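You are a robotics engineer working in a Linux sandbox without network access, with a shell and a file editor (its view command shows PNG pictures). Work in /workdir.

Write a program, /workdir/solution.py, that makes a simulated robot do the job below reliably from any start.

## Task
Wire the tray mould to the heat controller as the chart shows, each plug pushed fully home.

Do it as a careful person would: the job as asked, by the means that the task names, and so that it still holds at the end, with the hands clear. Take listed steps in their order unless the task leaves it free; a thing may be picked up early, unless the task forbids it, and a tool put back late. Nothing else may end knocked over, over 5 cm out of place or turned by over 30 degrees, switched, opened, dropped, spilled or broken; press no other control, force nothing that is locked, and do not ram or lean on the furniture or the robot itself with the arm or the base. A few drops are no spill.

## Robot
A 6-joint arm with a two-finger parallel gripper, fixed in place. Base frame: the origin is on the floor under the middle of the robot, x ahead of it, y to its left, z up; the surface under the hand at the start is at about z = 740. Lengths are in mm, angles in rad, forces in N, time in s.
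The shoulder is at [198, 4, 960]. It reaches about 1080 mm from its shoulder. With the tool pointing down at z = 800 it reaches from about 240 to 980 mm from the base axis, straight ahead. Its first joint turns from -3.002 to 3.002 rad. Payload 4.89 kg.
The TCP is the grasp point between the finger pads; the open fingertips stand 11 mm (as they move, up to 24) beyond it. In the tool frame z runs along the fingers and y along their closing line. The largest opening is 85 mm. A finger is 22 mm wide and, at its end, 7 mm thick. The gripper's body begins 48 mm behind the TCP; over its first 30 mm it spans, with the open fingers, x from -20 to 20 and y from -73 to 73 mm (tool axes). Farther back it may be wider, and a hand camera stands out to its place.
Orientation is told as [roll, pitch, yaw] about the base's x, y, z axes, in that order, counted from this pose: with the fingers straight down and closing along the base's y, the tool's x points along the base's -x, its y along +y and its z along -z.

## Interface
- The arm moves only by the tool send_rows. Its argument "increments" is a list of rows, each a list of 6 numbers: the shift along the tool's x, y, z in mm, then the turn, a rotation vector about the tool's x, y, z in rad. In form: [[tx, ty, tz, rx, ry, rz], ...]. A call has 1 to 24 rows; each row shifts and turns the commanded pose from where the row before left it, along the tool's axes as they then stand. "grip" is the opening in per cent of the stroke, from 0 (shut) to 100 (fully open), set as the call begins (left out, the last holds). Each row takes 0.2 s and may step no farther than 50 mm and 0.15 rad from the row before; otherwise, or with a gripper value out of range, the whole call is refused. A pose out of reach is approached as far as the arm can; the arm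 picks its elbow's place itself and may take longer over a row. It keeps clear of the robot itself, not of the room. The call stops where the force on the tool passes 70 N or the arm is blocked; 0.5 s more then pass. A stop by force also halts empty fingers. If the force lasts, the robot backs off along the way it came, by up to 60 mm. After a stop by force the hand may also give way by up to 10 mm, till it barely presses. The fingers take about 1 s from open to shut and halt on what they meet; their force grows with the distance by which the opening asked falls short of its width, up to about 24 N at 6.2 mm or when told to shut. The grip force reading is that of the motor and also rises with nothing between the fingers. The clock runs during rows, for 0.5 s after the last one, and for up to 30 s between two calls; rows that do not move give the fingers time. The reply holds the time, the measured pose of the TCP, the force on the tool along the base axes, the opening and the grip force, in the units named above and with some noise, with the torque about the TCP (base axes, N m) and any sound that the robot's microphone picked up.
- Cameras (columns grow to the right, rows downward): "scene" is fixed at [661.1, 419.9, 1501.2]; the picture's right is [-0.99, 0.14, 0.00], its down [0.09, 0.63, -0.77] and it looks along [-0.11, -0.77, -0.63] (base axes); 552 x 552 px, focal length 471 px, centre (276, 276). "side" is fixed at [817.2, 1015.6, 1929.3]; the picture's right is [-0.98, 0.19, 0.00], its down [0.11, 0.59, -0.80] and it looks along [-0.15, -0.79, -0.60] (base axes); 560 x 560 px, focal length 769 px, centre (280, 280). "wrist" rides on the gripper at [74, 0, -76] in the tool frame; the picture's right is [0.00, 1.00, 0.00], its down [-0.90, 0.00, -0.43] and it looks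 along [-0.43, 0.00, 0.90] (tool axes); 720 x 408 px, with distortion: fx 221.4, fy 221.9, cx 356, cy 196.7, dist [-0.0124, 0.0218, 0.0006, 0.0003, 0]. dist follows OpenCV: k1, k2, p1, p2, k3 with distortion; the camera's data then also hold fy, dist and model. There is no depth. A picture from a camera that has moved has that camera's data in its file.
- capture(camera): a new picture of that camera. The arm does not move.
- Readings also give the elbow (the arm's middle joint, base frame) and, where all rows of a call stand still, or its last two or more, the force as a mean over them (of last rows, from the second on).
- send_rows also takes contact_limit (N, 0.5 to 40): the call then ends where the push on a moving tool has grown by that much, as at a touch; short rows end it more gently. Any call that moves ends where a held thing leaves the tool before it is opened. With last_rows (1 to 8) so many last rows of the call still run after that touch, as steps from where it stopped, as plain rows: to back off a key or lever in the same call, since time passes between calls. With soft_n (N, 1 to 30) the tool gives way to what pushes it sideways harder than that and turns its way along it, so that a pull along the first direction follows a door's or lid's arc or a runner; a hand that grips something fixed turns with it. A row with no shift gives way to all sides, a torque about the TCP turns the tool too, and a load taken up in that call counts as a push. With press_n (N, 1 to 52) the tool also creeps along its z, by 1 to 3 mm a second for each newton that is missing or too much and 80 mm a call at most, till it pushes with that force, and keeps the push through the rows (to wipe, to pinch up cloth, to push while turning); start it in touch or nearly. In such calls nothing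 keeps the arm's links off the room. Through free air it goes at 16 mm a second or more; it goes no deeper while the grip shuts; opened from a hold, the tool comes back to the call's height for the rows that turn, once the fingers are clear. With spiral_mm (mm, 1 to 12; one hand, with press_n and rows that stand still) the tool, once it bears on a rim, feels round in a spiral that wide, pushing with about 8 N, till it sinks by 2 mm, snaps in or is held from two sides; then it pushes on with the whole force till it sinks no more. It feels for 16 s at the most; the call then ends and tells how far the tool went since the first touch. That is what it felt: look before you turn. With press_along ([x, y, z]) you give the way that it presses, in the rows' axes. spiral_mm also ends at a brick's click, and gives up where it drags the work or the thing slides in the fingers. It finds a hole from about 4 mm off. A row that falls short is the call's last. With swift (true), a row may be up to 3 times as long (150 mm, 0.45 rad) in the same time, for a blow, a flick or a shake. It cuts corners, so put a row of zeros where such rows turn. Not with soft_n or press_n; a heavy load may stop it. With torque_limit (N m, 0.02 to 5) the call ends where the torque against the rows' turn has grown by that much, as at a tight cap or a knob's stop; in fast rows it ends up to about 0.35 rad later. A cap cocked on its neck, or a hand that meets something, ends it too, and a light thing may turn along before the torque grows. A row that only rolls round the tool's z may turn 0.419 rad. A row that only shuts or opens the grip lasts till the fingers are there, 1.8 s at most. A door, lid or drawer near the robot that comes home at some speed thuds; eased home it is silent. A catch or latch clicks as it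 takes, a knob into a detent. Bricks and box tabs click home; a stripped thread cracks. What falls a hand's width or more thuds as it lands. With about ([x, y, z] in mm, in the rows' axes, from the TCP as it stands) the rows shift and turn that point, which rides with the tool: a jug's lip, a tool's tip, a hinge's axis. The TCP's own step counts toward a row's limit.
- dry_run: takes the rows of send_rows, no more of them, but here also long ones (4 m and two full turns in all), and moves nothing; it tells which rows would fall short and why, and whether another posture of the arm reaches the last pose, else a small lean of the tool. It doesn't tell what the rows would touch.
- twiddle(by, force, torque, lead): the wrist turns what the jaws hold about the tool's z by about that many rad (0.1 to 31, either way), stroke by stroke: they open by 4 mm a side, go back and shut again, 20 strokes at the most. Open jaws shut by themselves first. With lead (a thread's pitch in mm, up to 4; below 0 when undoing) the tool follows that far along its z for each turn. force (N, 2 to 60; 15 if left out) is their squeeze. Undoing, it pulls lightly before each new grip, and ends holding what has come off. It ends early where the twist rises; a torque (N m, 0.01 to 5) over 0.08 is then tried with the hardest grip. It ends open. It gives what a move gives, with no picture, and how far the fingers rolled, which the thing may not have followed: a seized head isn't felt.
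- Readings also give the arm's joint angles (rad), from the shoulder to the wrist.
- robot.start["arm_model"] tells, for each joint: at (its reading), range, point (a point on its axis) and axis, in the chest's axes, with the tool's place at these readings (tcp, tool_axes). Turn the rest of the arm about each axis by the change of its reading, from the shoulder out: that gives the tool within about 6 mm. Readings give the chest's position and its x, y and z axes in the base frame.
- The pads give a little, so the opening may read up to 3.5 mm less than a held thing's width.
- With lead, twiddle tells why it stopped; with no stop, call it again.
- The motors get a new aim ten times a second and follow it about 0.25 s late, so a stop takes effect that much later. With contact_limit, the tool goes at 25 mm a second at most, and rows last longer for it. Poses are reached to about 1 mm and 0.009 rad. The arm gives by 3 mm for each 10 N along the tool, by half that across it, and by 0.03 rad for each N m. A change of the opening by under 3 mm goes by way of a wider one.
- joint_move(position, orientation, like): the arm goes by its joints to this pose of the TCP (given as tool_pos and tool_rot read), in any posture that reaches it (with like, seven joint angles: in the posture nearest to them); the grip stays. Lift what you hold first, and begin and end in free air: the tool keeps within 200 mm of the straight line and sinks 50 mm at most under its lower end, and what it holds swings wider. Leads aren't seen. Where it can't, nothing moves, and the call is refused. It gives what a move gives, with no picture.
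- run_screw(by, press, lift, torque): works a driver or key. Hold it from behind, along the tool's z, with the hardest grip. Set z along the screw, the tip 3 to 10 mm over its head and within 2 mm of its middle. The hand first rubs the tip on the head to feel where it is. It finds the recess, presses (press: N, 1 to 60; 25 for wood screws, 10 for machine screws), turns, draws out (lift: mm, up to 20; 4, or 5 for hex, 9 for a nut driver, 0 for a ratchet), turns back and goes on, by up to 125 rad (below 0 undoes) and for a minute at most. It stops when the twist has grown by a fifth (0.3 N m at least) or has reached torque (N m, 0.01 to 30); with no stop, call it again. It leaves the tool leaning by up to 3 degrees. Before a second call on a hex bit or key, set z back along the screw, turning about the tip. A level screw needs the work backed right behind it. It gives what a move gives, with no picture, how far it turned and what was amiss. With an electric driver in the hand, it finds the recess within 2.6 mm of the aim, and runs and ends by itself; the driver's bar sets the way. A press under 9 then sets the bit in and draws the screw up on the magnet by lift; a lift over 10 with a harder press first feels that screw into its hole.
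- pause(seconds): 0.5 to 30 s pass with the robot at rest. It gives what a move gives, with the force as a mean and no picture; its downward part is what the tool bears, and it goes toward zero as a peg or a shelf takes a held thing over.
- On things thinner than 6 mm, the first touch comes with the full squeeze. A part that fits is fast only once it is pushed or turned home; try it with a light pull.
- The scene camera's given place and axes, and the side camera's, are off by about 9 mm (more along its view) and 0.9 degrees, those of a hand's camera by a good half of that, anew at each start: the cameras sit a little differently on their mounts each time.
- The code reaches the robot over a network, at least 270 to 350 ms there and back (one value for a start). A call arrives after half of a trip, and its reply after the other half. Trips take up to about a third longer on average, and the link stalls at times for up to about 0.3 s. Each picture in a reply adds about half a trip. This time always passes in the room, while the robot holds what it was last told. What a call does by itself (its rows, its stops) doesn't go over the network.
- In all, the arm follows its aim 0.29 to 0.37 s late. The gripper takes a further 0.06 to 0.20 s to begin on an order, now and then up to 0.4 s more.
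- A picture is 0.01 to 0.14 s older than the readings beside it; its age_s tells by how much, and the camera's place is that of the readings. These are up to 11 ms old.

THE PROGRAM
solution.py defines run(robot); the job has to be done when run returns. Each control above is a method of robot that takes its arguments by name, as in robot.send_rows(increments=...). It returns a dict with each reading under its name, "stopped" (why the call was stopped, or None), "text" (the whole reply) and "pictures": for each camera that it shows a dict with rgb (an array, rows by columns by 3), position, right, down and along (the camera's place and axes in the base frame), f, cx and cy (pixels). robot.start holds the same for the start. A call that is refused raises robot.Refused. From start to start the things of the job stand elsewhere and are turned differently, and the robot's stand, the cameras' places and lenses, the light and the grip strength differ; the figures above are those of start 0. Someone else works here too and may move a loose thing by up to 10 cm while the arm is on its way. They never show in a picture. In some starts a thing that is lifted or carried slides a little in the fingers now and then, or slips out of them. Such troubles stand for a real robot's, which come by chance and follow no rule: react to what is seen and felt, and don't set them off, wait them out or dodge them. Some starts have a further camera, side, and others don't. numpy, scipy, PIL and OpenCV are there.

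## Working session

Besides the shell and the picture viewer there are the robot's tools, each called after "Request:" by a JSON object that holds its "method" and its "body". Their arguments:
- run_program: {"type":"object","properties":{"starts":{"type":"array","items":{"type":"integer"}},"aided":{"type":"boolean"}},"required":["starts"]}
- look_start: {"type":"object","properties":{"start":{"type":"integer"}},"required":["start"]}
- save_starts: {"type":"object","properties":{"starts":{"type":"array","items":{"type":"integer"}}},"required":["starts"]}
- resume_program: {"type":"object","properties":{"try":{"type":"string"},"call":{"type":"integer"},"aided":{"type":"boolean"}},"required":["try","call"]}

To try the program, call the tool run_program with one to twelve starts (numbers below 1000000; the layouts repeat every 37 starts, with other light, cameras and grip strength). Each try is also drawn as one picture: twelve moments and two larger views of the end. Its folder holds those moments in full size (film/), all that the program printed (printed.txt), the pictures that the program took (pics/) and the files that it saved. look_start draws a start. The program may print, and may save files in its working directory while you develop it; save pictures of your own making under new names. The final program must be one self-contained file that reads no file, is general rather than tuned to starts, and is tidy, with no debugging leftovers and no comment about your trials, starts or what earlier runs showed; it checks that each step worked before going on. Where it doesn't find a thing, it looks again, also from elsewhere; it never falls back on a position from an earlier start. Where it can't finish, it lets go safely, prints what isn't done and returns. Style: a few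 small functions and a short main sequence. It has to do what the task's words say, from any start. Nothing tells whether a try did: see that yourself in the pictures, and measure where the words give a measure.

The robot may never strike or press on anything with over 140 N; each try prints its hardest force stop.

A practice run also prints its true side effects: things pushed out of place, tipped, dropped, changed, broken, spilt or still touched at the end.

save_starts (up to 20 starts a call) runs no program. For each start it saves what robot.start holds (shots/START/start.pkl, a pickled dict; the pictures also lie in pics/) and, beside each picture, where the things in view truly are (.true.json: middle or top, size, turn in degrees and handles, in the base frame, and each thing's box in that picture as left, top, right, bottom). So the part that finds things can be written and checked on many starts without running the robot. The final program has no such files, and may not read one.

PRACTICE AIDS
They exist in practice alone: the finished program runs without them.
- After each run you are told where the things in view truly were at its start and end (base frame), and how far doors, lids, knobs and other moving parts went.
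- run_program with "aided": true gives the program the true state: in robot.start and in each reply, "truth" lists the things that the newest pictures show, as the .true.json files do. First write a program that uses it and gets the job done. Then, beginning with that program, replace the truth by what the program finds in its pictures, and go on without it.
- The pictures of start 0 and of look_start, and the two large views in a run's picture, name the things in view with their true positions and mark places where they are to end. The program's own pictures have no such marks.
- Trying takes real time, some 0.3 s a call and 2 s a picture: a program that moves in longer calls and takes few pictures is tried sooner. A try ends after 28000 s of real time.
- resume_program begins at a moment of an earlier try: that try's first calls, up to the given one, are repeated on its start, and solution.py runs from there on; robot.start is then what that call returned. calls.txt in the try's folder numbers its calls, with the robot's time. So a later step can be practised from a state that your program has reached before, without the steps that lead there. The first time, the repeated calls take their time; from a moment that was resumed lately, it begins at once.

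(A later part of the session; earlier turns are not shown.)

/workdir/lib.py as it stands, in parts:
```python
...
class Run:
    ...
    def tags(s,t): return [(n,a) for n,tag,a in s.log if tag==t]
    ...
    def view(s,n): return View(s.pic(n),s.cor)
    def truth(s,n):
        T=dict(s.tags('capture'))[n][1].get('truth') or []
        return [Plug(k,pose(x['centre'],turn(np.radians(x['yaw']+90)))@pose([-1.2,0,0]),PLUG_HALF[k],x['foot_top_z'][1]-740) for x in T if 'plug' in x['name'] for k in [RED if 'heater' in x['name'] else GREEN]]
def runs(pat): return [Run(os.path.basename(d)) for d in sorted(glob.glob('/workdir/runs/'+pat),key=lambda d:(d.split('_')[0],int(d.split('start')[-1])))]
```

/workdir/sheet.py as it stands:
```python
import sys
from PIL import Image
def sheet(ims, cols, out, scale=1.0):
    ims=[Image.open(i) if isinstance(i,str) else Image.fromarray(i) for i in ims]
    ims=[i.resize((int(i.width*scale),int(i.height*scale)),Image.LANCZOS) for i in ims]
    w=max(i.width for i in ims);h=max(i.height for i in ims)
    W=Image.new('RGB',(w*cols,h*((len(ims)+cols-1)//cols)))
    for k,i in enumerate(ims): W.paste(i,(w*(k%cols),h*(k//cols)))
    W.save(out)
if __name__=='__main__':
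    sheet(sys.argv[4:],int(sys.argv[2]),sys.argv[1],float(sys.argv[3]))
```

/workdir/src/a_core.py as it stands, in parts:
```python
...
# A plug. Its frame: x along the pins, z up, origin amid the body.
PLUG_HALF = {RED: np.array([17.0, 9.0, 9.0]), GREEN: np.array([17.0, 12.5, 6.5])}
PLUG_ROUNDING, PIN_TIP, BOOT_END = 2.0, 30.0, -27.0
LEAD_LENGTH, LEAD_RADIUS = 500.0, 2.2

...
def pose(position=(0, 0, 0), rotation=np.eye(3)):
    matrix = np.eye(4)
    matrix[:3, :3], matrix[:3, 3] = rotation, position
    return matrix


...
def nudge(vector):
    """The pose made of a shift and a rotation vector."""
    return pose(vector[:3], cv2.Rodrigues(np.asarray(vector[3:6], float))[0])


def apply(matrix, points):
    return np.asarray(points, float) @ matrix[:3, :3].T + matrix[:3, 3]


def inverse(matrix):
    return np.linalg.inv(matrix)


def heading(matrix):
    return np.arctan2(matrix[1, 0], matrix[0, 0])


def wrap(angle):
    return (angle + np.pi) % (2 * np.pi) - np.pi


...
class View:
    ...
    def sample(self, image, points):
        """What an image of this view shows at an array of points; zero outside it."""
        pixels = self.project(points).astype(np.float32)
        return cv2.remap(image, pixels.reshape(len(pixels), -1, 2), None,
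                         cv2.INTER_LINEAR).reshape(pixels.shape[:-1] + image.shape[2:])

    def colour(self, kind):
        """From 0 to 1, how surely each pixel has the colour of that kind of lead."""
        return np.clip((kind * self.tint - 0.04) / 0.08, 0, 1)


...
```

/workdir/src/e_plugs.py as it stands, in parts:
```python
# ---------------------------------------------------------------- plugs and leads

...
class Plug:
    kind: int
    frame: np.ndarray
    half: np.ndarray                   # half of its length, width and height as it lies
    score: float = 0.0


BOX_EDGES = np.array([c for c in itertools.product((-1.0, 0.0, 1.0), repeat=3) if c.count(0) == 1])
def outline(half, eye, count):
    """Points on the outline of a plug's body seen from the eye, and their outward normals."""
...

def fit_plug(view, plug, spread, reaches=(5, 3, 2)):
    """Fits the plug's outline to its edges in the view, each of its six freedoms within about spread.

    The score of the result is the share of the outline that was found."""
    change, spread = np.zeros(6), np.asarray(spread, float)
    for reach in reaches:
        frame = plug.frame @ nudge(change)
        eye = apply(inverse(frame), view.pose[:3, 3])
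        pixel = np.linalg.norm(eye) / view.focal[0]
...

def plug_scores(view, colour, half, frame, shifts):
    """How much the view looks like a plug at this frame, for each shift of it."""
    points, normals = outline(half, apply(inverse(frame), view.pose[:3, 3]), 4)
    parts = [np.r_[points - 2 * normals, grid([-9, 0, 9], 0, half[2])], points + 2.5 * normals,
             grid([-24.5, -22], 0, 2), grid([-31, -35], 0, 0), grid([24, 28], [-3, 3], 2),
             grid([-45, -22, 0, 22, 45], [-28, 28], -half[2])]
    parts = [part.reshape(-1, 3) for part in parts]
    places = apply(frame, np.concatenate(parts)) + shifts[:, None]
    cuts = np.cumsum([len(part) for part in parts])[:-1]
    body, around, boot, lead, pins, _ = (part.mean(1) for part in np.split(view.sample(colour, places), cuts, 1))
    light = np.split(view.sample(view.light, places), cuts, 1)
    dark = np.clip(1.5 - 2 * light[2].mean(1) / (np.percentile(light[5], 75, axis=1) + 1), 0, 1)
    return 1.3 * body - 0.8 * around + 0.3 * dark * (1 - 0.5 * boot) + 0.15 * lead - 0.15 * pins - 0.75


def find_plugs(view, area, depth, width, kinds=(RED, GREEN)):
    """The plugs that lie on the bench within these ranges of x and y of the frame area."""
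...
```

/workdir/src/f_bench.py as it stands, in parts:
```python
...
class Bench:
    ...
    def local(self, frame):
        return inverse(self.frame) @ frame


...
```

View /workdir/v/a.png

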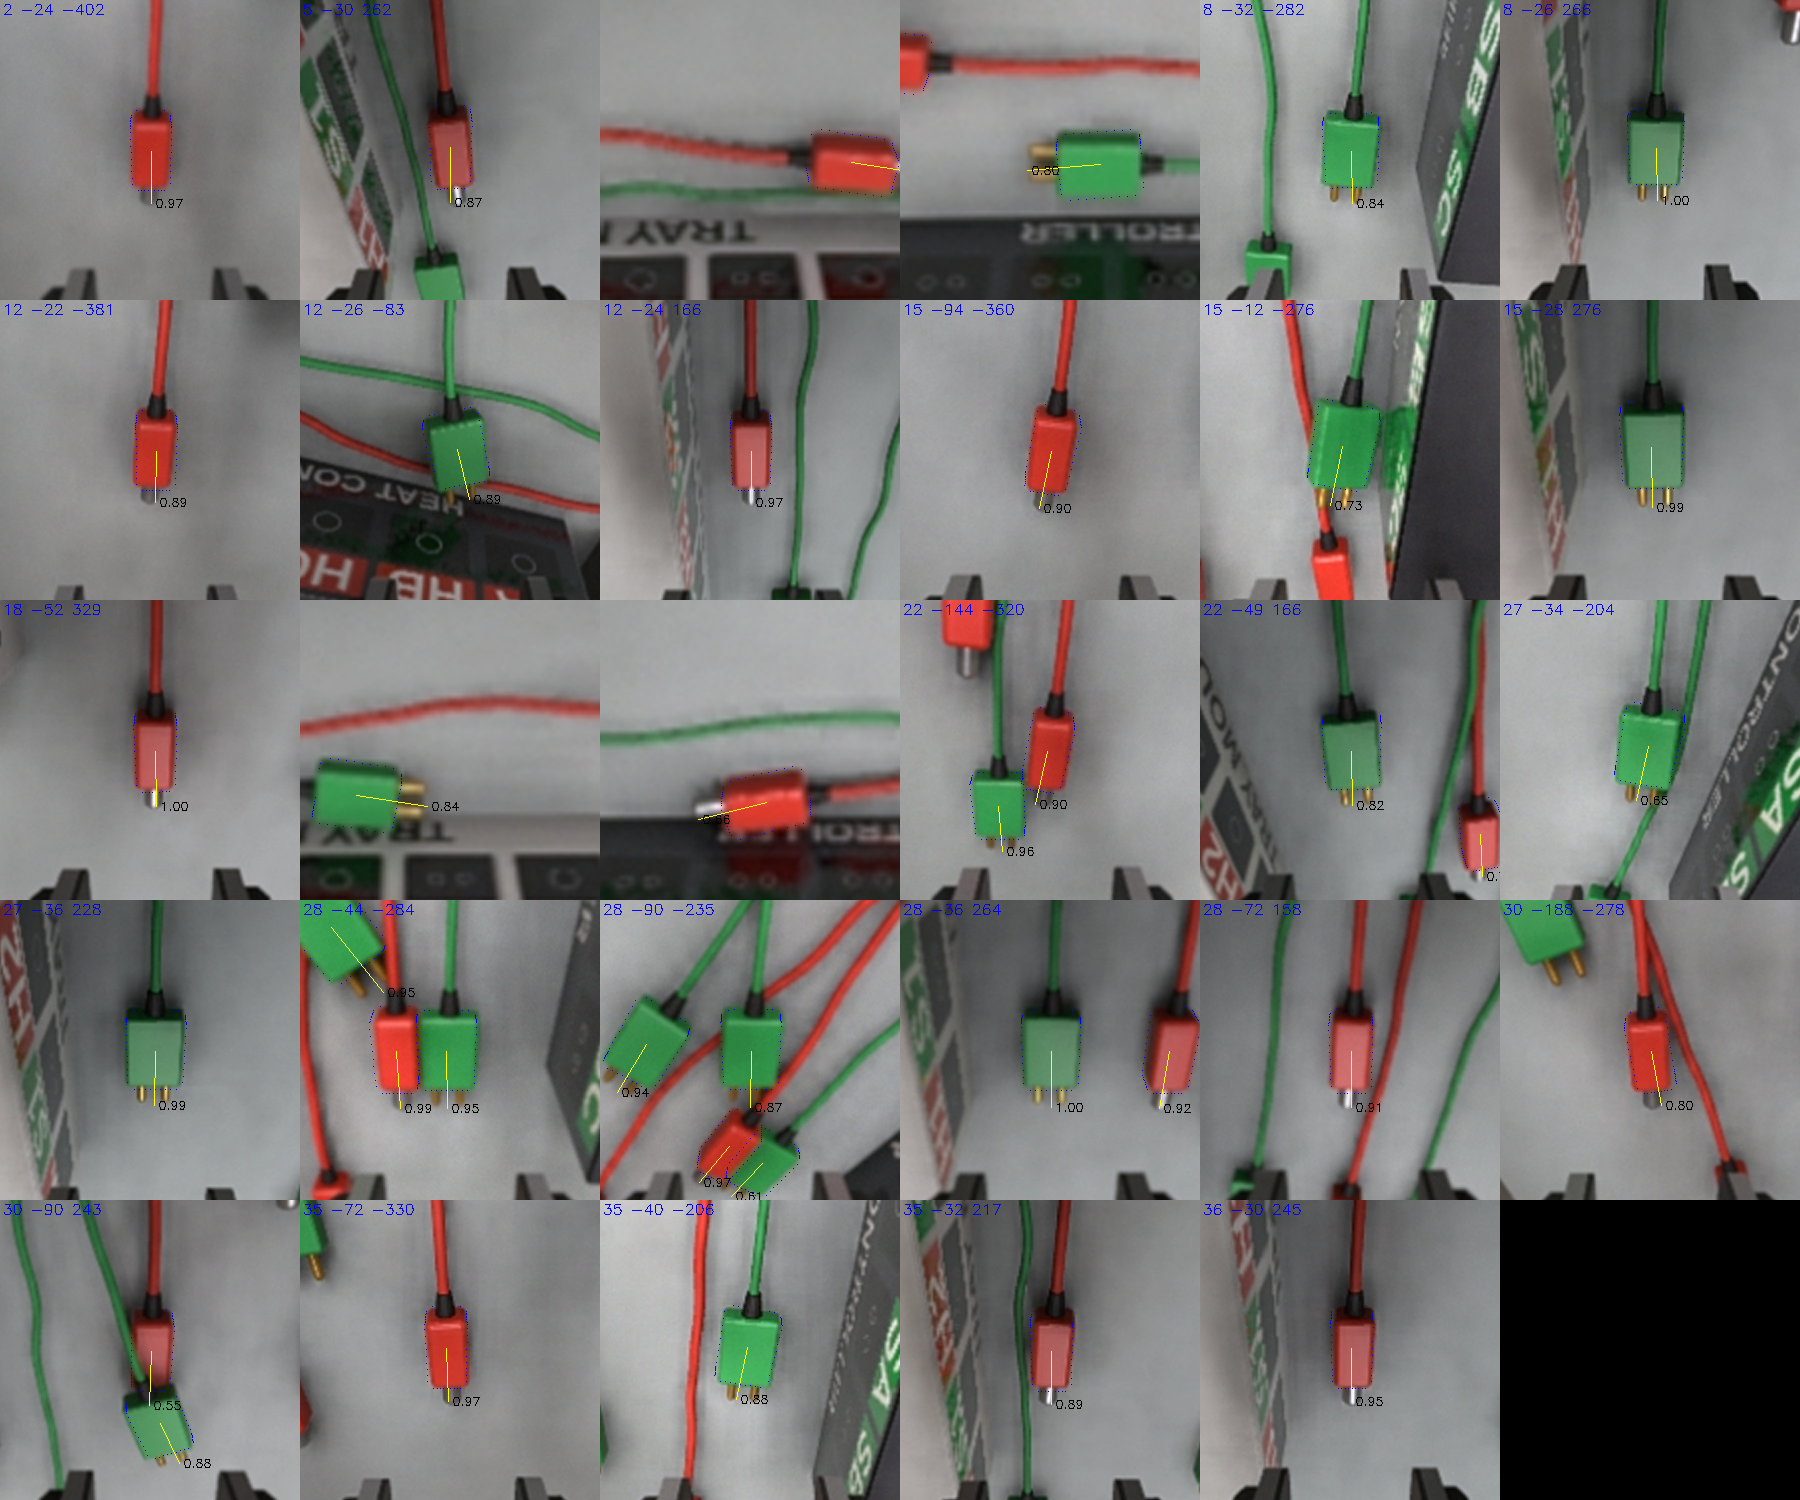

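```bash
cd /workdir && python - <<'E'
s=open('src/e_plugs.py').read()
a=s.index("def fit_plug");b=s.index("def plug_scores")
s=s[:a]+'''def plug_edges(view, plug, reach):
    """Along the plug's outline: how its freedoms move each point outward, how far out the
    picture has the edge, and how well it shows it (per mm; zero where it shows none)."""
    eye = apply(inverse(plug.frame), view.pose[:3, 3])
    pixel = apply(inverse(view.pose), plug.frame[:3, 3])[2] / view.focal[0]
    points, normals = outline(plug.half, eye, 9)
    offsets = np.arange(-reach - 3 * pixel, reach + 3 * pixel, pixel / 4)
    lines = apply(plug.frame, points[:, None] + offsets[:, None] * normals[:, None])
    rough, fine = (np.maximum(-ndimage.gaussian_filter1d(np.clip(plug.kind * view.sample(image, lines), 0, top),
                                                         2.5, order=1, mode="nearest"), 0)
                   for image, top in ((view.tint, 0.2), (view.chroma, 255)))
    nearest = np.argmax(rough * np.exp(-(offsets / offsets[0]) ** 2), 1)
    found = offsets[nearest]
    for _ in range(3):
        weights = fine ** 2 * np.exp(-((offsets - found[:, None]) / (1.5 * pixel)) ** 2) + 1e-9
        found = weights @ offsets / weights.sum(1)
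    clear = (rough[np.arange(len(rough)), nearest] > 0.004) & (np.abs(found) < reach + pixel)
    return np.c_[normals, np.cross(points, normals)], found, clear / pixel


def fit_plug(views, plug, spread, reaches=(5, 3, 2)):
    """Fits the plug's outline to the views, each of its six freedoms within about spread.

    The score of the result is the share of the outline that was found."""
    change, spread = np.zeros(6), np.asarray(spread, float)
    for reach in reaches:
        moved = Plug(plug.kind, plug.frame @ nudge(change), plug.half)
        jacobian, found, sharp = map(np.concatenate, zip(*(plug_edges(view, moved, reach) for view in views)))
        step = np.zeros(6)
        for tolerance in (2 * reach, reach, reach / 2, reach / 2):
            trust = (sharp / (1 + ((found - jacobian @ step) / tolerance) ** 2)) ** 2
            step = np.linalg.solve(jacobian.T * trust @ jacobian + np.diag(spread ** -2),
                                   jacobian.T @ (trust * found) - change / spread ** 2)
        change += step
    share = np.mean((sharp > 0) & (np.abs(found - jacobian @ step) * sharp < 1.5))
    fit_plug.dbg = jacobian, found - jacobian @ step, sharp #DBG
    return Plug(plug.kind, plug.frame @ nudge(change), plug.half, share)


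'''+s[b:]
open('src/e_plugs.py','w').write(s)
E
cat > t12.py <<'E'
from lib import *
import lib
D={1:[],-1:[]};R={1:[],-1:[]}
if len(sys.argv)>1: exec(sys.argv[1])
for r in runs('007_*'):
    O=[r.view(n) for n,_ in r.tags('over')]
    for n,(p,) in r.tags('close'):
        p=Plug(**p);p.half=PLUG_HALF[p.kind];v=r.view(n);l=r.bench.local(p.frame)[:2,3]
        t=min(r.truth(n),key=lambda t:np.linalg.norm(p.frame[:3,3]-t.frame[:3,3]))
        if np.linalg.norm(p.frame[:3,3]-t.frame[:3,3])>10 or t.score>2*p.half[2]+1.1: continue
        q=fit_plug([O[int(l[1]<0)],v],p,[5,5,3,.15,.1,.3]);d=inverse(t.frame)@q.frame
        D[p.kind].append(np.r_[d[:2,3],r.bench.local(q.frame)[2,3]-p.half[2],np.degrees(Rotation.from_matrix(d[:3,:3]).as_rotvec()),q.score])
        fit_plug([v],p,[5,5,.01,.001,.001,.3]);J,res,sh=fit_plug.dbg;ok=(sh>0)&(abs(res)<1.5)
        R[p.kind].append(np.c_[np.abs(J[ok,:3]),np.ones(ok.sum()),res[ok]])
for k in D:
    d=np.array(D[k]);print(k,len(d));print(np.percentile(d,[2,16,50,84,98],axis=0))
    A=np.concatenate(R[k]);print(np.linalg.lstsq(A[:,:4],A[:,4])[0])
E
python t12.py
```

```text
1 71
[[-1.48 -1.11 -4.2  -5.37 -5.1  -1.44  0.66]
 [-0.45 -0.79 -3.13 -3.19 -2.98 -0.68  0.9 ]
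 [ 0.36 -0.07 -1.72 -0.29  0.28  0.32  0.99]
 [ 1.26  0.76 -0.61  2.68  2.33  1.2   1.  ]
 [ 2.18  1.52  1.05  4.79  3.77  2.09  1.  ]]
[-1.05  1.06  4.06 -1.51]
-1 43
[[ -0.5   -1.38  -2.23  -4.18  -0.71 -29.55   0.8 ]
 [  0.33  -0.71  -1.72  -2.14  -0.01  -0.44   0.96]
 [  0.83  -0.04  -1.    -0.13   1.42   0.12   1.  ]
 [  1.84   0.58   0.17   1.98   3.03   0.72   1.  ]
 [  2.6    1.2    1.19   3.     3.95   1.14   1.  ]]
[-1.38 -0.94  0.4   0.77]
```

```bash
cd /workdir && cat > t13.py <<'E'
from lib import *
import lib
data=[]
for r in runs('007_*'):
    O=[r.view(n) for n,_ in r.tags('over')]
    for n,(p,) in r.tags('close'):
        p=Plug(**p);v=r.view(n);l=r.bench.local(p.frame)[:2,3]
        t=min(r.truth(n),key=lambda t:np.linalg.norm(p.frame[:3,3]-t.frame[:3,3]))
        if np.linalg.norm(p.frame[:3,3]-t.frame[:3,3])>10 or t.score>2*p.half[2]+.6: continue
        data.append((r,O[int(l[1]<0)],v,p,t))
for g in (1,2.2):
  for d in data:
    for v in d[1:3]: v.chroma=(255*(v.rgb/255)**g)@np.float32([1,-1.5,.5])
  for L,ro in((17,2),(16.5,2),(16.5,3),(16,2)):
    lib.PLUG_ROUNDING=ro
    for k in(1,-1):
        D=[];R=[]
        for r,o,v,p,t in data:
            if p.kind!=k: continue
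            p.half=np.r_[L,PLUG_HALF[k][1:]]
            q=fit_plug([o,v],p,[5,5,3,.15,.1,.3]);d=inverse(t.frame)@q.frame
            D.append(np.r_[d[:2,3],r.bench.local(q.frame)[2,3]-p.half[2],np.degrees(Rotation.from_matrix(d[:3,:3]).as_rotvec())[:2]])
            fit_plug([v],p,[5,5,.01,.001,.001,.3]);J,res,sh=fit_plug.dbg;ok=(sh>0)&(abs(res)<2)
            R.append([np.median(res[ok&(abs(J[:,1])>.9)]),np.mean(res[ok&(abs(J[:,0])>.6)])])
        print(g,L,ro,k,np.median(D,0),np.subtract(*np.percentile(D,[84,16],axis=0))/2,np.nanmedian(R,0),np.nanstd(R,0))
E
python t13.py 2>&1 | grep -v -i warn
```

```text
1 17 2 1 [ 0.36 -0.06 -1.73 -0.25  0.3 ] [0.87 0.76 1.28 2.83 2.67] [-0.41 -0.32] [0.11 0.03]
1 17 2 -1 [ 0.83 -0.04 -1.   -0.13  1.42] [0.76 0.65 0.94 2.06 1.52] [-0.21 -0.21] [0.07 0.1 ]
1 16.5 2 1 [ 0.37 -0.06 -1.09 -0.18 -0.47] [0.68 0.72 0.96 2.63 1.67] [-0.34 -0.13] [0.1  0.11]
1 16.5 2 -1 [ 0.66 -0.03 -0.38 -0.38 -1.64] [0.8  0.61 0.51 1.9  0.71] [-0.14  0.16] [0.07 0.1 ]
1 16.5 3 1 [ 0.17 -0.1   0.03 -0.03 -0.74] [0.69 0.69 0.71 2.49 0.83] [-0.21  0.12] [0.08 0.11]
1 16.5 3 -1 [ 0.55 -0.09  0.58 -0.23 -2.69] [0.86 0.57 0.44 1.54 0.78] [0.   0.43] [0.07 0.08]
1 16 2 1 [ 0.42 -0.07 -0.38 -0.19 -0.55] [0.68 0.68 0.89 2.65 1.  ] [-0.28  0.12] [0.09 0.1 ]
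1 16 2 -1 [ 0.71  0.01  0.3  -0.25 -2.18] [0.79 0.59 0.53 2.03 0.97] [-0.08  0.46] [0.07 0.08]
2.2 17 2 1 [-0.09 -0.03 -1.52 -0.45  1.36] [1.23 0.84 1.73 3.71 2.24] [-0.54 -0.3 ] [0.17 0.1 ]
2.2 17 2 -1 [ 1.13 -0.09 -1.38  0.54  1.26] [1.73 0.63 1.43 3.52 4.37] [-0.44 -0.08] [0.12 0.1 ]
2.2 16.5 2 1 [ 0.35 -0.03 -1.25 -0.51  0.83] [0.98 0.84 1.31 3.72 1.82] [-0.59 -0.15] [0.15 0.11]
2.2 16.5 2 -1 [ 1.05 -0.14 -0.86 -0.35 -0.54] [1.5  0.54 1.37 3.21 3.27] [-0.46  0.13] [0.14 0.18]
2.2 16.5 3 1 [-0.04 -0.03 -0.29  0.71  0.42] [0.88 0.74 0.89 4.6  1.61] [-0.55  0.07] [0.16 0.15]
2.2 16.5 3 -1 [ 0.87 -0.12 -0.17 -0.96 -1.73] [1.67 0.58 1.59 3.47 4.97] [-0.42  0.31] [0.15 0.3 ]
2.2 16 2 1 [ 0.43  0.03 -0.93  0.01  0.2 ] [0.77 0.81 1.08 4.1  1.52] [-0.6   0.07] [0.15 0.12]
2.2 16 2 -1 [ 1.38 -0.11 -0.64 -0.06 -1.23] [1.58 0.57 1.53 3.49 2.88] [-0.47  0.33] [0.15 0.34]
```

```bash
cd /workdir && python - <<'E'
s=open('src/a_core.py').read()
s=s.replace("RED: np.array([17.0, 9.0, 9.0])","RED: np.array([16.6, 9.0, 9.0])").replace("= 2.0, 30.0, -27.0","= 3.0, 30.0, -27.0")
open('src/a_core.py','w').write(s)
s=open('src/e_plugs.py').read()
s=s.replace("""    score: float = 0.0
""","""    score: float = 0.0
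    socket: "Socket" = None            # the one it is in, if any
""").replace("plugs and leads","plugs")
open('src/e_plugs.py','w').write(s)
E
cat > src/g_leads.py <<'E'
# ---------------------------------------------------------------- which two plugs share a lead

def lead_costs(view, kind):
    """An image that is zero along leads of this kind and low where something may hide them."""
    tint = kind * cv2.GaussianBlur(view.tint, (0, 0), 0.6)
    ridge = np.clip(tint / np.maximum(cv2.dilate(tint, np.ones((5, 5))), 0.05), 0, 1)
    hidden = cv2.dilate(np.maximum(view.colour(-kind), view.light < 0.35 * np.median(view.light)), np.ones((3, 3)))
    return (1 - ridge) ** 2 * (1 - 0.8 * hidden)


def follow(view, costs, plug, bench_z, steps=31):
    """Where the middle of the plug's lead may be: rows of x, y, heading and the cost of the way."""
    boot = apply(plug.frame, [BOOT_END, 0, 0])
    ways = np.array([[*apply(plug.frame, [BOOT_END, y, 0])[:2], heading(plug.frame) + np.pi, y * y / 8]
                     for y in np.arange(-4.5, 5, 1.5)])
    stride, bends = LEAD_LENGTH / 2 / steps, np.array([0, 1, -1, 2, -2, 3.5, -3.5, 6, -6, 9, -9]) * 0.055
    for step in range(steps):
        height = bench_z + LEAD_RADIUS + (boot[2] - bench_z - LEAD_RADIUS) * np.exp(-(step * stride / 110) ** 2)
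        ways = (ways[:, None] + np.c_[np.zeros((len(bends), 2)), bends, 15 * bends ** 2]).reshape(-1, 4)
        for _ in range(2):
            ways[:, :2] += stride / 2 * np.c_[np.cos(ways[:, 2]), np.sin(ways[:, 2])]
            ways[:, 3] += 2 * (1 - view.sample(1 - costs, np.c_[ways[:, :2], np.full(len(ways), height)]))
        ways = ways[np.argsort(ways[:, 3])]
        distinct = np.unique(np.round(ways[:, :3] / [2.5, 2.5, 0.15]) @ [1e8, 1e4, 1], return_index=True)[1]
        ways = ways[np.sort(distinct)[:500]]
    return ways


def joining_cost(ways, others, slack):
    """The least cost of two half leads that meet, give or take slack in their length."""
    gap = others[None, :, :2] - ways[:, None, :2]
    bend = wrap(others[None, :, 2] + np.pi - ways[:, None, 2])
    middle, distance = ways[:, None, 2] + bend / 2, np.linalg.norm(gap, axis=2)
    aside = gap[..., 1] * np.cos(middle) - gap[..., 0] * np.sin(middle)
    cost = (aside / (2 + distance / 8)) ** 2 + 15 * bend ** 2 / (1 + distance / 8) + 4 * np.log1p((distance / slack) ** 2)
    return (ways[:, None, 3] + others[None, :, 3] + cost + distance / 10).min()


def trace(view, plugs, bench_z):
    """For each two plugs of a kind, the cost of taking them for the ends of one lead."""
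    costs = lead_costs(view, plugs[0].kind)
    ways = [follow(view, costs, plug, bench_z) for plug in plugs]
    table = np.zeros((len(plugs), len(plugs)))
    for i, j in itertools.combinations(range(len(plugs)), 2):
        slack = 30 if plugs[i].socket or plugs[j].socket else 10
        table[i, j] = table[j, i] = joining_cost(ways[i], ways[j], slack) - ways[i][0, 3] - ways[j][0, 3]
    trace.dbg = ways #DBG
    return np.minimum(table, 30)


E
cat > t14.py <<'E'
from lib import *
PAIRINGS=[p for p in itertools.permutations(range(6)) if all(p[p[i]]==i!=p[i] for i in range(6))]
G=[]
for r in runs('007_*'):
    n=r.tags('over')[-1][0];v=r.view(n);T=r.truth(n)
    for k in(1,-1):
        t0=time.time()
        P=[fit_plug([v],p,[5,5,.1,.01,.01,.2],(4,3)) for p in find_plugs(v,r.B,(-420,-5),(-600,600),[k])]
        if len(P)!=6: continue
        tb=trace(v,P,r.B[2,3]);c=sorted((tb[range(6),p].sum()/2,p) for p in PAIRINGS)
        idx=[np.argmin([np.linalg.norm(p.frame[:3,3]-t.frame[:3,3]) for p in P]) for t in T if t.kind==k]
        ok=all(c[0][1][a]==b for a,b in zip(idx[::2],idx[1::2]));W=trace.dbg
        g=np.array([(W[j][0,:2]-W[i][0,:2])@[np.cos(W[i][0,2]),np.sin(W[i][0,2])] for i,j in enumerate(c[0][1]) if i<j]);G+=list(g)
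        print(r.name,k,ok,'%.1f %.1f'%(c[0][0],c[1][0]-c[0][0]),np.array([w[0,3] for w in W]).round(),g.round(),'%.1fs'%(time.time()-t0))
print(np.median(G))
E
python t14.py
```

```text
007_start2 1 True 4.1 57.1 [1. 2. 8. 3. 3. 4.] [-5. -4. -5.] 0.7s
007_start2 -1 True 3.3 52.9 [ 2.  3. 10.  4.  4.  3.] [-4. -4. -3.] 0.9s
007_start5 1 True 4.0 57.2 [2. 2. 3. 3. 1. 2.] [-4. -5. -5.] 0.7s
007_start8 1 True 4.2 55.8 [1. 3. 3. 2. 3. 3.] [-5. -4. -5.] 0.7s
007_start8 -1 True 3.4 57.5 [ 2.  2. 11.  4. 11.  4.] [-5. -3. -4.] 0.9s
007_start12 1 True 6.5 44.4 [2. 3. 3. 3. 5. 3.] [-7.  6. -5.] 0.7s
007_start12 -1 True 3.5 34.5 [3. 4. 2. 3. 4. 8.] [-2. -4. -5.] 0.9s
007_start15 1 True 5.2 56.4 [1. 2. 2. 2. 5. 6.] [-5. -6. -5.] 0.6s
007_start15 -1 True 3.2 57.1 [ 2. 12.  3.  3.  4. 14.] [-5. -1. -4.] 0.9s
007_start22 1 True 4.4 51.6 [3. 4. 1. 3. 7. 3.] [-5. -5. -5.] 0.7s
007_start22 -1 True 8.9 40.1 [3. 9. 7. 3. 6. 3.] [ -3.  -5. -13.] 0.9s
007_start27 1 True 5.5 45.5 [3. 3. 2. 3. 2. 3.] [-6. -5. -5.] 0.8s
007_start27 -1 True 4.8 56.3 [2. 4. 3. 4. 5. 3.] [-5. -4. -6.] 1.0s
007_start28 1 True 5.0 55.2 [1. 2. 4. 6. 3. 3.] [-5. -5. -5.] 0.7s
007_start28 -1 True 4.0 14.2 [3. 3. 4. 3. 3. 5.] [-3. -5. -5.] 0.9s
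007_start30 1 True 6.5 53.0 [3. 3. 2. 3. 3. 4.] [-4. -6. -6.] 0.7s
007_start30 -1 True 6.0 55.3 [3. 4. 4. 3. 6. 3.] [-5.  8. -5.] 0.9s
007_start35 1 True 4.5 51.8 [2. 2. 3. 2. 4. 3.] [-5. -5. -5.] 0.6s
007_start35 -1 True 3.6 57.4 [7. 2. 4. 3. 3. 3.] [-5. -4. -4.] 0.9s
007_start36 1 True 4.3 57.0 [ 2.  2.  3. 10.  3.  4.] [-5. -5. -5.] 0.6s
007_start36 -1 True 3.6 57.5 [3. 4. 2. 6. 3. 2.] [-4. -5. -3.] 0.9s
-4.771967971350841
```

```bash
cd /workdir && sed -i 's/500.0, 2.2/496.0, 2.2/' src/a_core.py; grep -n -B6 -A4 snap runs/005_start0/out.txt | cut -c1-170 | head -n 26; grep -A2 -E "^spiral" runs/006_start0/out.txt | cut -c1-700 | head -n 3
```

```text
spiral [-0.   0.5  0.8 -4.8 88.  -3.1] [-0.7  0.3 -1. ] (['time_s: 90.2', 'gripper_width: 24.6', 'the tool went since the first touch: [9.7, -9.8, -1.8]', 'heard: snap', 'stopped in row 3: it sank and bears again, or is held from two sides; the commanded pose is now the measured one'], 'stopped in row 3: it sank and bears again, or is held from two sides; the commanded pose is now the measured one')
{'stopped': 'stopped in row 3: it sank and bears again, or is held from two sides; the commanded pose is now the measured one', 'time_s': 90.2, 'tool_pos': [609.9, -366.4, 808.2], 'tool_rot': [-0.005, -0.112, -0.787], 'force': [-0.3, 0.7, -1.0], 'mean force': [-6.01, 5.47, 0.75], 'wrist_torque': [-0.07, -0.08, 0.03], 'gripper_width': 24.6, 'grasp_force': 24.1, 'joint angles': [-0.791, 0.599, 0.0, 1.744, 2.456, 1.574, -0.003], 'elbow': [232.5, -166.1, 1313.2], "joints allow a turn about the tool's z of": [2.967, -2.967], 'the tool went since the first touch': [9.7, -9.8, -1.8], 'chest position': [-0.0, 0.0, 960.1], 'chest axes': [[1.0, 0.0, 0.0], [0.0, 1.0, 0.0], [0.0, 0.0, 1.0]], 'heard': 's
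rest [-0.   0.5  0.8 -4.8 88.  -3.1] [-0.2 -0.1  0.9] (['time_s: 92.2', 'gripper_width: 24.6'], None)grep: runs/005_start0/out.txt: No such file or directory
```

```bash
cd /workdir && grep -n -B9 -A4 snap runs/005_start0/printed.txt | cut -c1-130 | head -n 30; grep -E "^touch" runs/006_start0/out.txt | cut -c1-400 | head -n 1
```

```text
19-8 [-8.6 -0.1 -0.6  4.8  2.   7.9] [-5.   3.3  1.5] ['mean force: [-2.33, 5.56, 1.38]', 'gripper_width: 24.9', 'grasp_force: 24.
20-9 [-8.5 -0.2 -0.5  2.9  2.   7.4] [-6.2  2.4  2.6] ['mean force: [-2.31, 6.14, 1.77]', 'gripper_width: 24.9', 'grasp_force: 24.
21-10 [-8.1 -0.2 -0.4  2.9  4.   5.4] [-7.7  1.5  2.8] ['mean force: [-4.81, 6.66, 2.05]', 'gripper_width: 24.9', 'grasp_force: 23
22-11 [-7.6 -0.1 -0.3  2.9  7.   7.4] [-9.4  1.6  3. ] ['mean force: [-6.54, 8.22, 2.48]', 'gripper_width: 24.9', 'grasp_force: 23
23-12 [-7.1 -0.2 -0.2  2.9  7.   5.4] [-10.9   0.4   2.3] ['mean force: [-7.31, 8.7, 2.74]', 'gripper_width: 24.9', 'grasp_force: 
24-13 [-6.7  0.3 -0.1  2.9  9.   5.4] [-11.5   2.4   2.4] ['mean force: [-7.78, 9.07, 2.8]', 'gripper_width: 24.9', 'grasp_force: 
25-14 [-6.5  0.2 -0.2  2.9  7.   7.4] [-11.9   0.6   5.2] ['mean force: [-8.17, 9.79, 4.39]', 'gripper_width: 24.9', 'grasp_force:
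26-15 [-5.7  0.1 -0.4  1.9 11.   5.2] [-17.8   0.2   6.3] ['mean force: [-12.97, 12.6, 5.74]', 'gripper_width: 24.9', 'grasp_force
27-16 [-3.4  0.2 -0.1  1.9 13.   3.2] [-17.   -1.4   4.7] ['mean force: [-13.33, 11.52, 5.56]', 'gripper_width: 24.9', 'grasp_forc
28:17 [-2.6  0.2 -0.1  1.9 11.   5.2] [-15.5   0.1   5.1] ['mean force: [-11.75, 10.6, 4.73]', 'gripper_width: 24.9', 'grasp_force
29-18 [-2.2  0.1  0.1  3.9 11.   5.7] [-17.3   1.3   6.7] ['mean force: [-11.58, 13.63, 7.26]', 'gripper_width: 24.9', 'grasp_forc
30-19 [-2.1  0.1  0.2  1.9 15.   3.2] [-20.2  -0.1   7.8] ['mean force: [-14.34, 14.31, 8.12]', 'gripper_width: 24.9', 'grasp_forc
31-20 [-2.   0.1  0.3  1.9 16.   1.2] [-22.3  -1.6   9.1] ['mean force: [-17.12, 14.83, 8.99]', 'gripper_width: 24.9', 'grasp_forc
32-21 [-2.   0.1  0.3  1.9 16.   1.2] [-23.1  -1.2   8.4] ['mean force: [-17.23, 14.74, 8.9]', 'gripper_width: 24.9', 'grasp_force
--
55-8 [-8.7  0.   0.6 -1.9 -5.   4.2] [-1.9  3.3  2. ] ['mean force: [-0.36, 4.39, 2.14]', 'gripper_width: 17.8', 'grasp_force: 23.
56-9 [-7.5  0.1  1.  -1.9 -3.   4.2] [-3.4  3.3  2.3] ['mean force: [-0.53, 4.47, 2.5]', 'gripper_width: 17.8', 'grasp_force: 23.5
57-10 [-7.   0.2  1.1 -1.  -0.   3.5] [-4.   1.6  1.7] ['mean force: [-1.53, 5.11, 1.68]', 'gripper_width: 17.8', 'grasp_force: 23
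58-11 [-6.6  0.2  1.1 -1.  -0.   2.5] [-6.8  0.4  1. ] ['mean force: [-3.93, 5.4, 1.14]', 'gripper_width: 17.8', 'grasp_force: 23.
59-12 [-6.6  0.2  1.1 -1.  -0.   2.5] [-5.9  1.3  1.5] ['mean force: [-4.35, 5.3, 1.62]', 'gripper_width: 17.8', 'grasp_force: 23.
60-13 [-5.8 -0.1  1.  -1.  -0.   3.5] [-8.8  2.1  3.6] ['mean force: [-4.82, 7.76, 3.85]', 'gripper_width: 17.8', 'grasp_force: 23
61-14 [-5.5  0.3  0.8 -2.9  2.  -0. ] [-10.7  -1.1   3.6] ['mean force: [-7.78, 6.94, 3.75]', 'gripper_width: 17.8', 'grasp_force:
62-15 [-3.6  0.2  0.8 -2.9 -0.  -0. ] [-9.1  0.6  3.2] ['mean force: [-6.61, 7.5, 3.46]', 'gripper_width: 17.8', 'grasp_force: 23.
63-16 [-2.7  0.2  0.8 -2.9 -2.  -0. ] [-8.8  0.6  5.3] ['mean force: [-6.09, 6.93, 4.49]', 'gripper_width: 17.8', 'grasp_force: 23
64:17 [-2.1  0.2  0.9 -2.9 -0.  -0. ] [-9.1  1.1  3.4] ['mean force: [-6.02, 6.62, 3.18]', 'gripper_width: 17.8', 'grasp_force: 23
65-18 [-1.1  0.1  1.  -2.9  4.   1. ] [-10.6   0.6   3.4] ['mean force: [-7.03, 8.19, 3.36]', 'gripper_width: 17.8', 'grasp_force:
66-19 [-1.   0.1  1.  -1.9  2.   2.2] [-12.2   2.3   5.5] ['mean force: [-7.37, 10.22, 5.41]', 'gripper_width: 17.8', 'grasp_force
67-20 [-1.  -0.   1.1 -1.9  6.   2.2] [-15.8   2.7   6.2] ['mean force: [-9.7, 12.6, 6.41]', 'gripper_width: 17.8', 'grasp_force: 
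68-21 [-1.   0.   1.1 -1.9  9.   0.2] [-18.5   1.6   6.1] ['mean force: [-12.06, 13.79, 7.03]', 'gripper_width: 17.8', 'grasp_forc
touch [0.7 1.6 8.8 0.3 2.  2.3] [-0.  -0.3 -0.1] (['time_s: 219.6', 'gripper_width: 0.0', "stopped in row 10: the force on the tool changed by as much as was asked; the commanded pose now lies on the row's line, as far along as the tool got"], "stopped in row 10: the force on the tool changed by as much as was asked; the commanded pose now lies on the row's line, as far along as the tool got")
```

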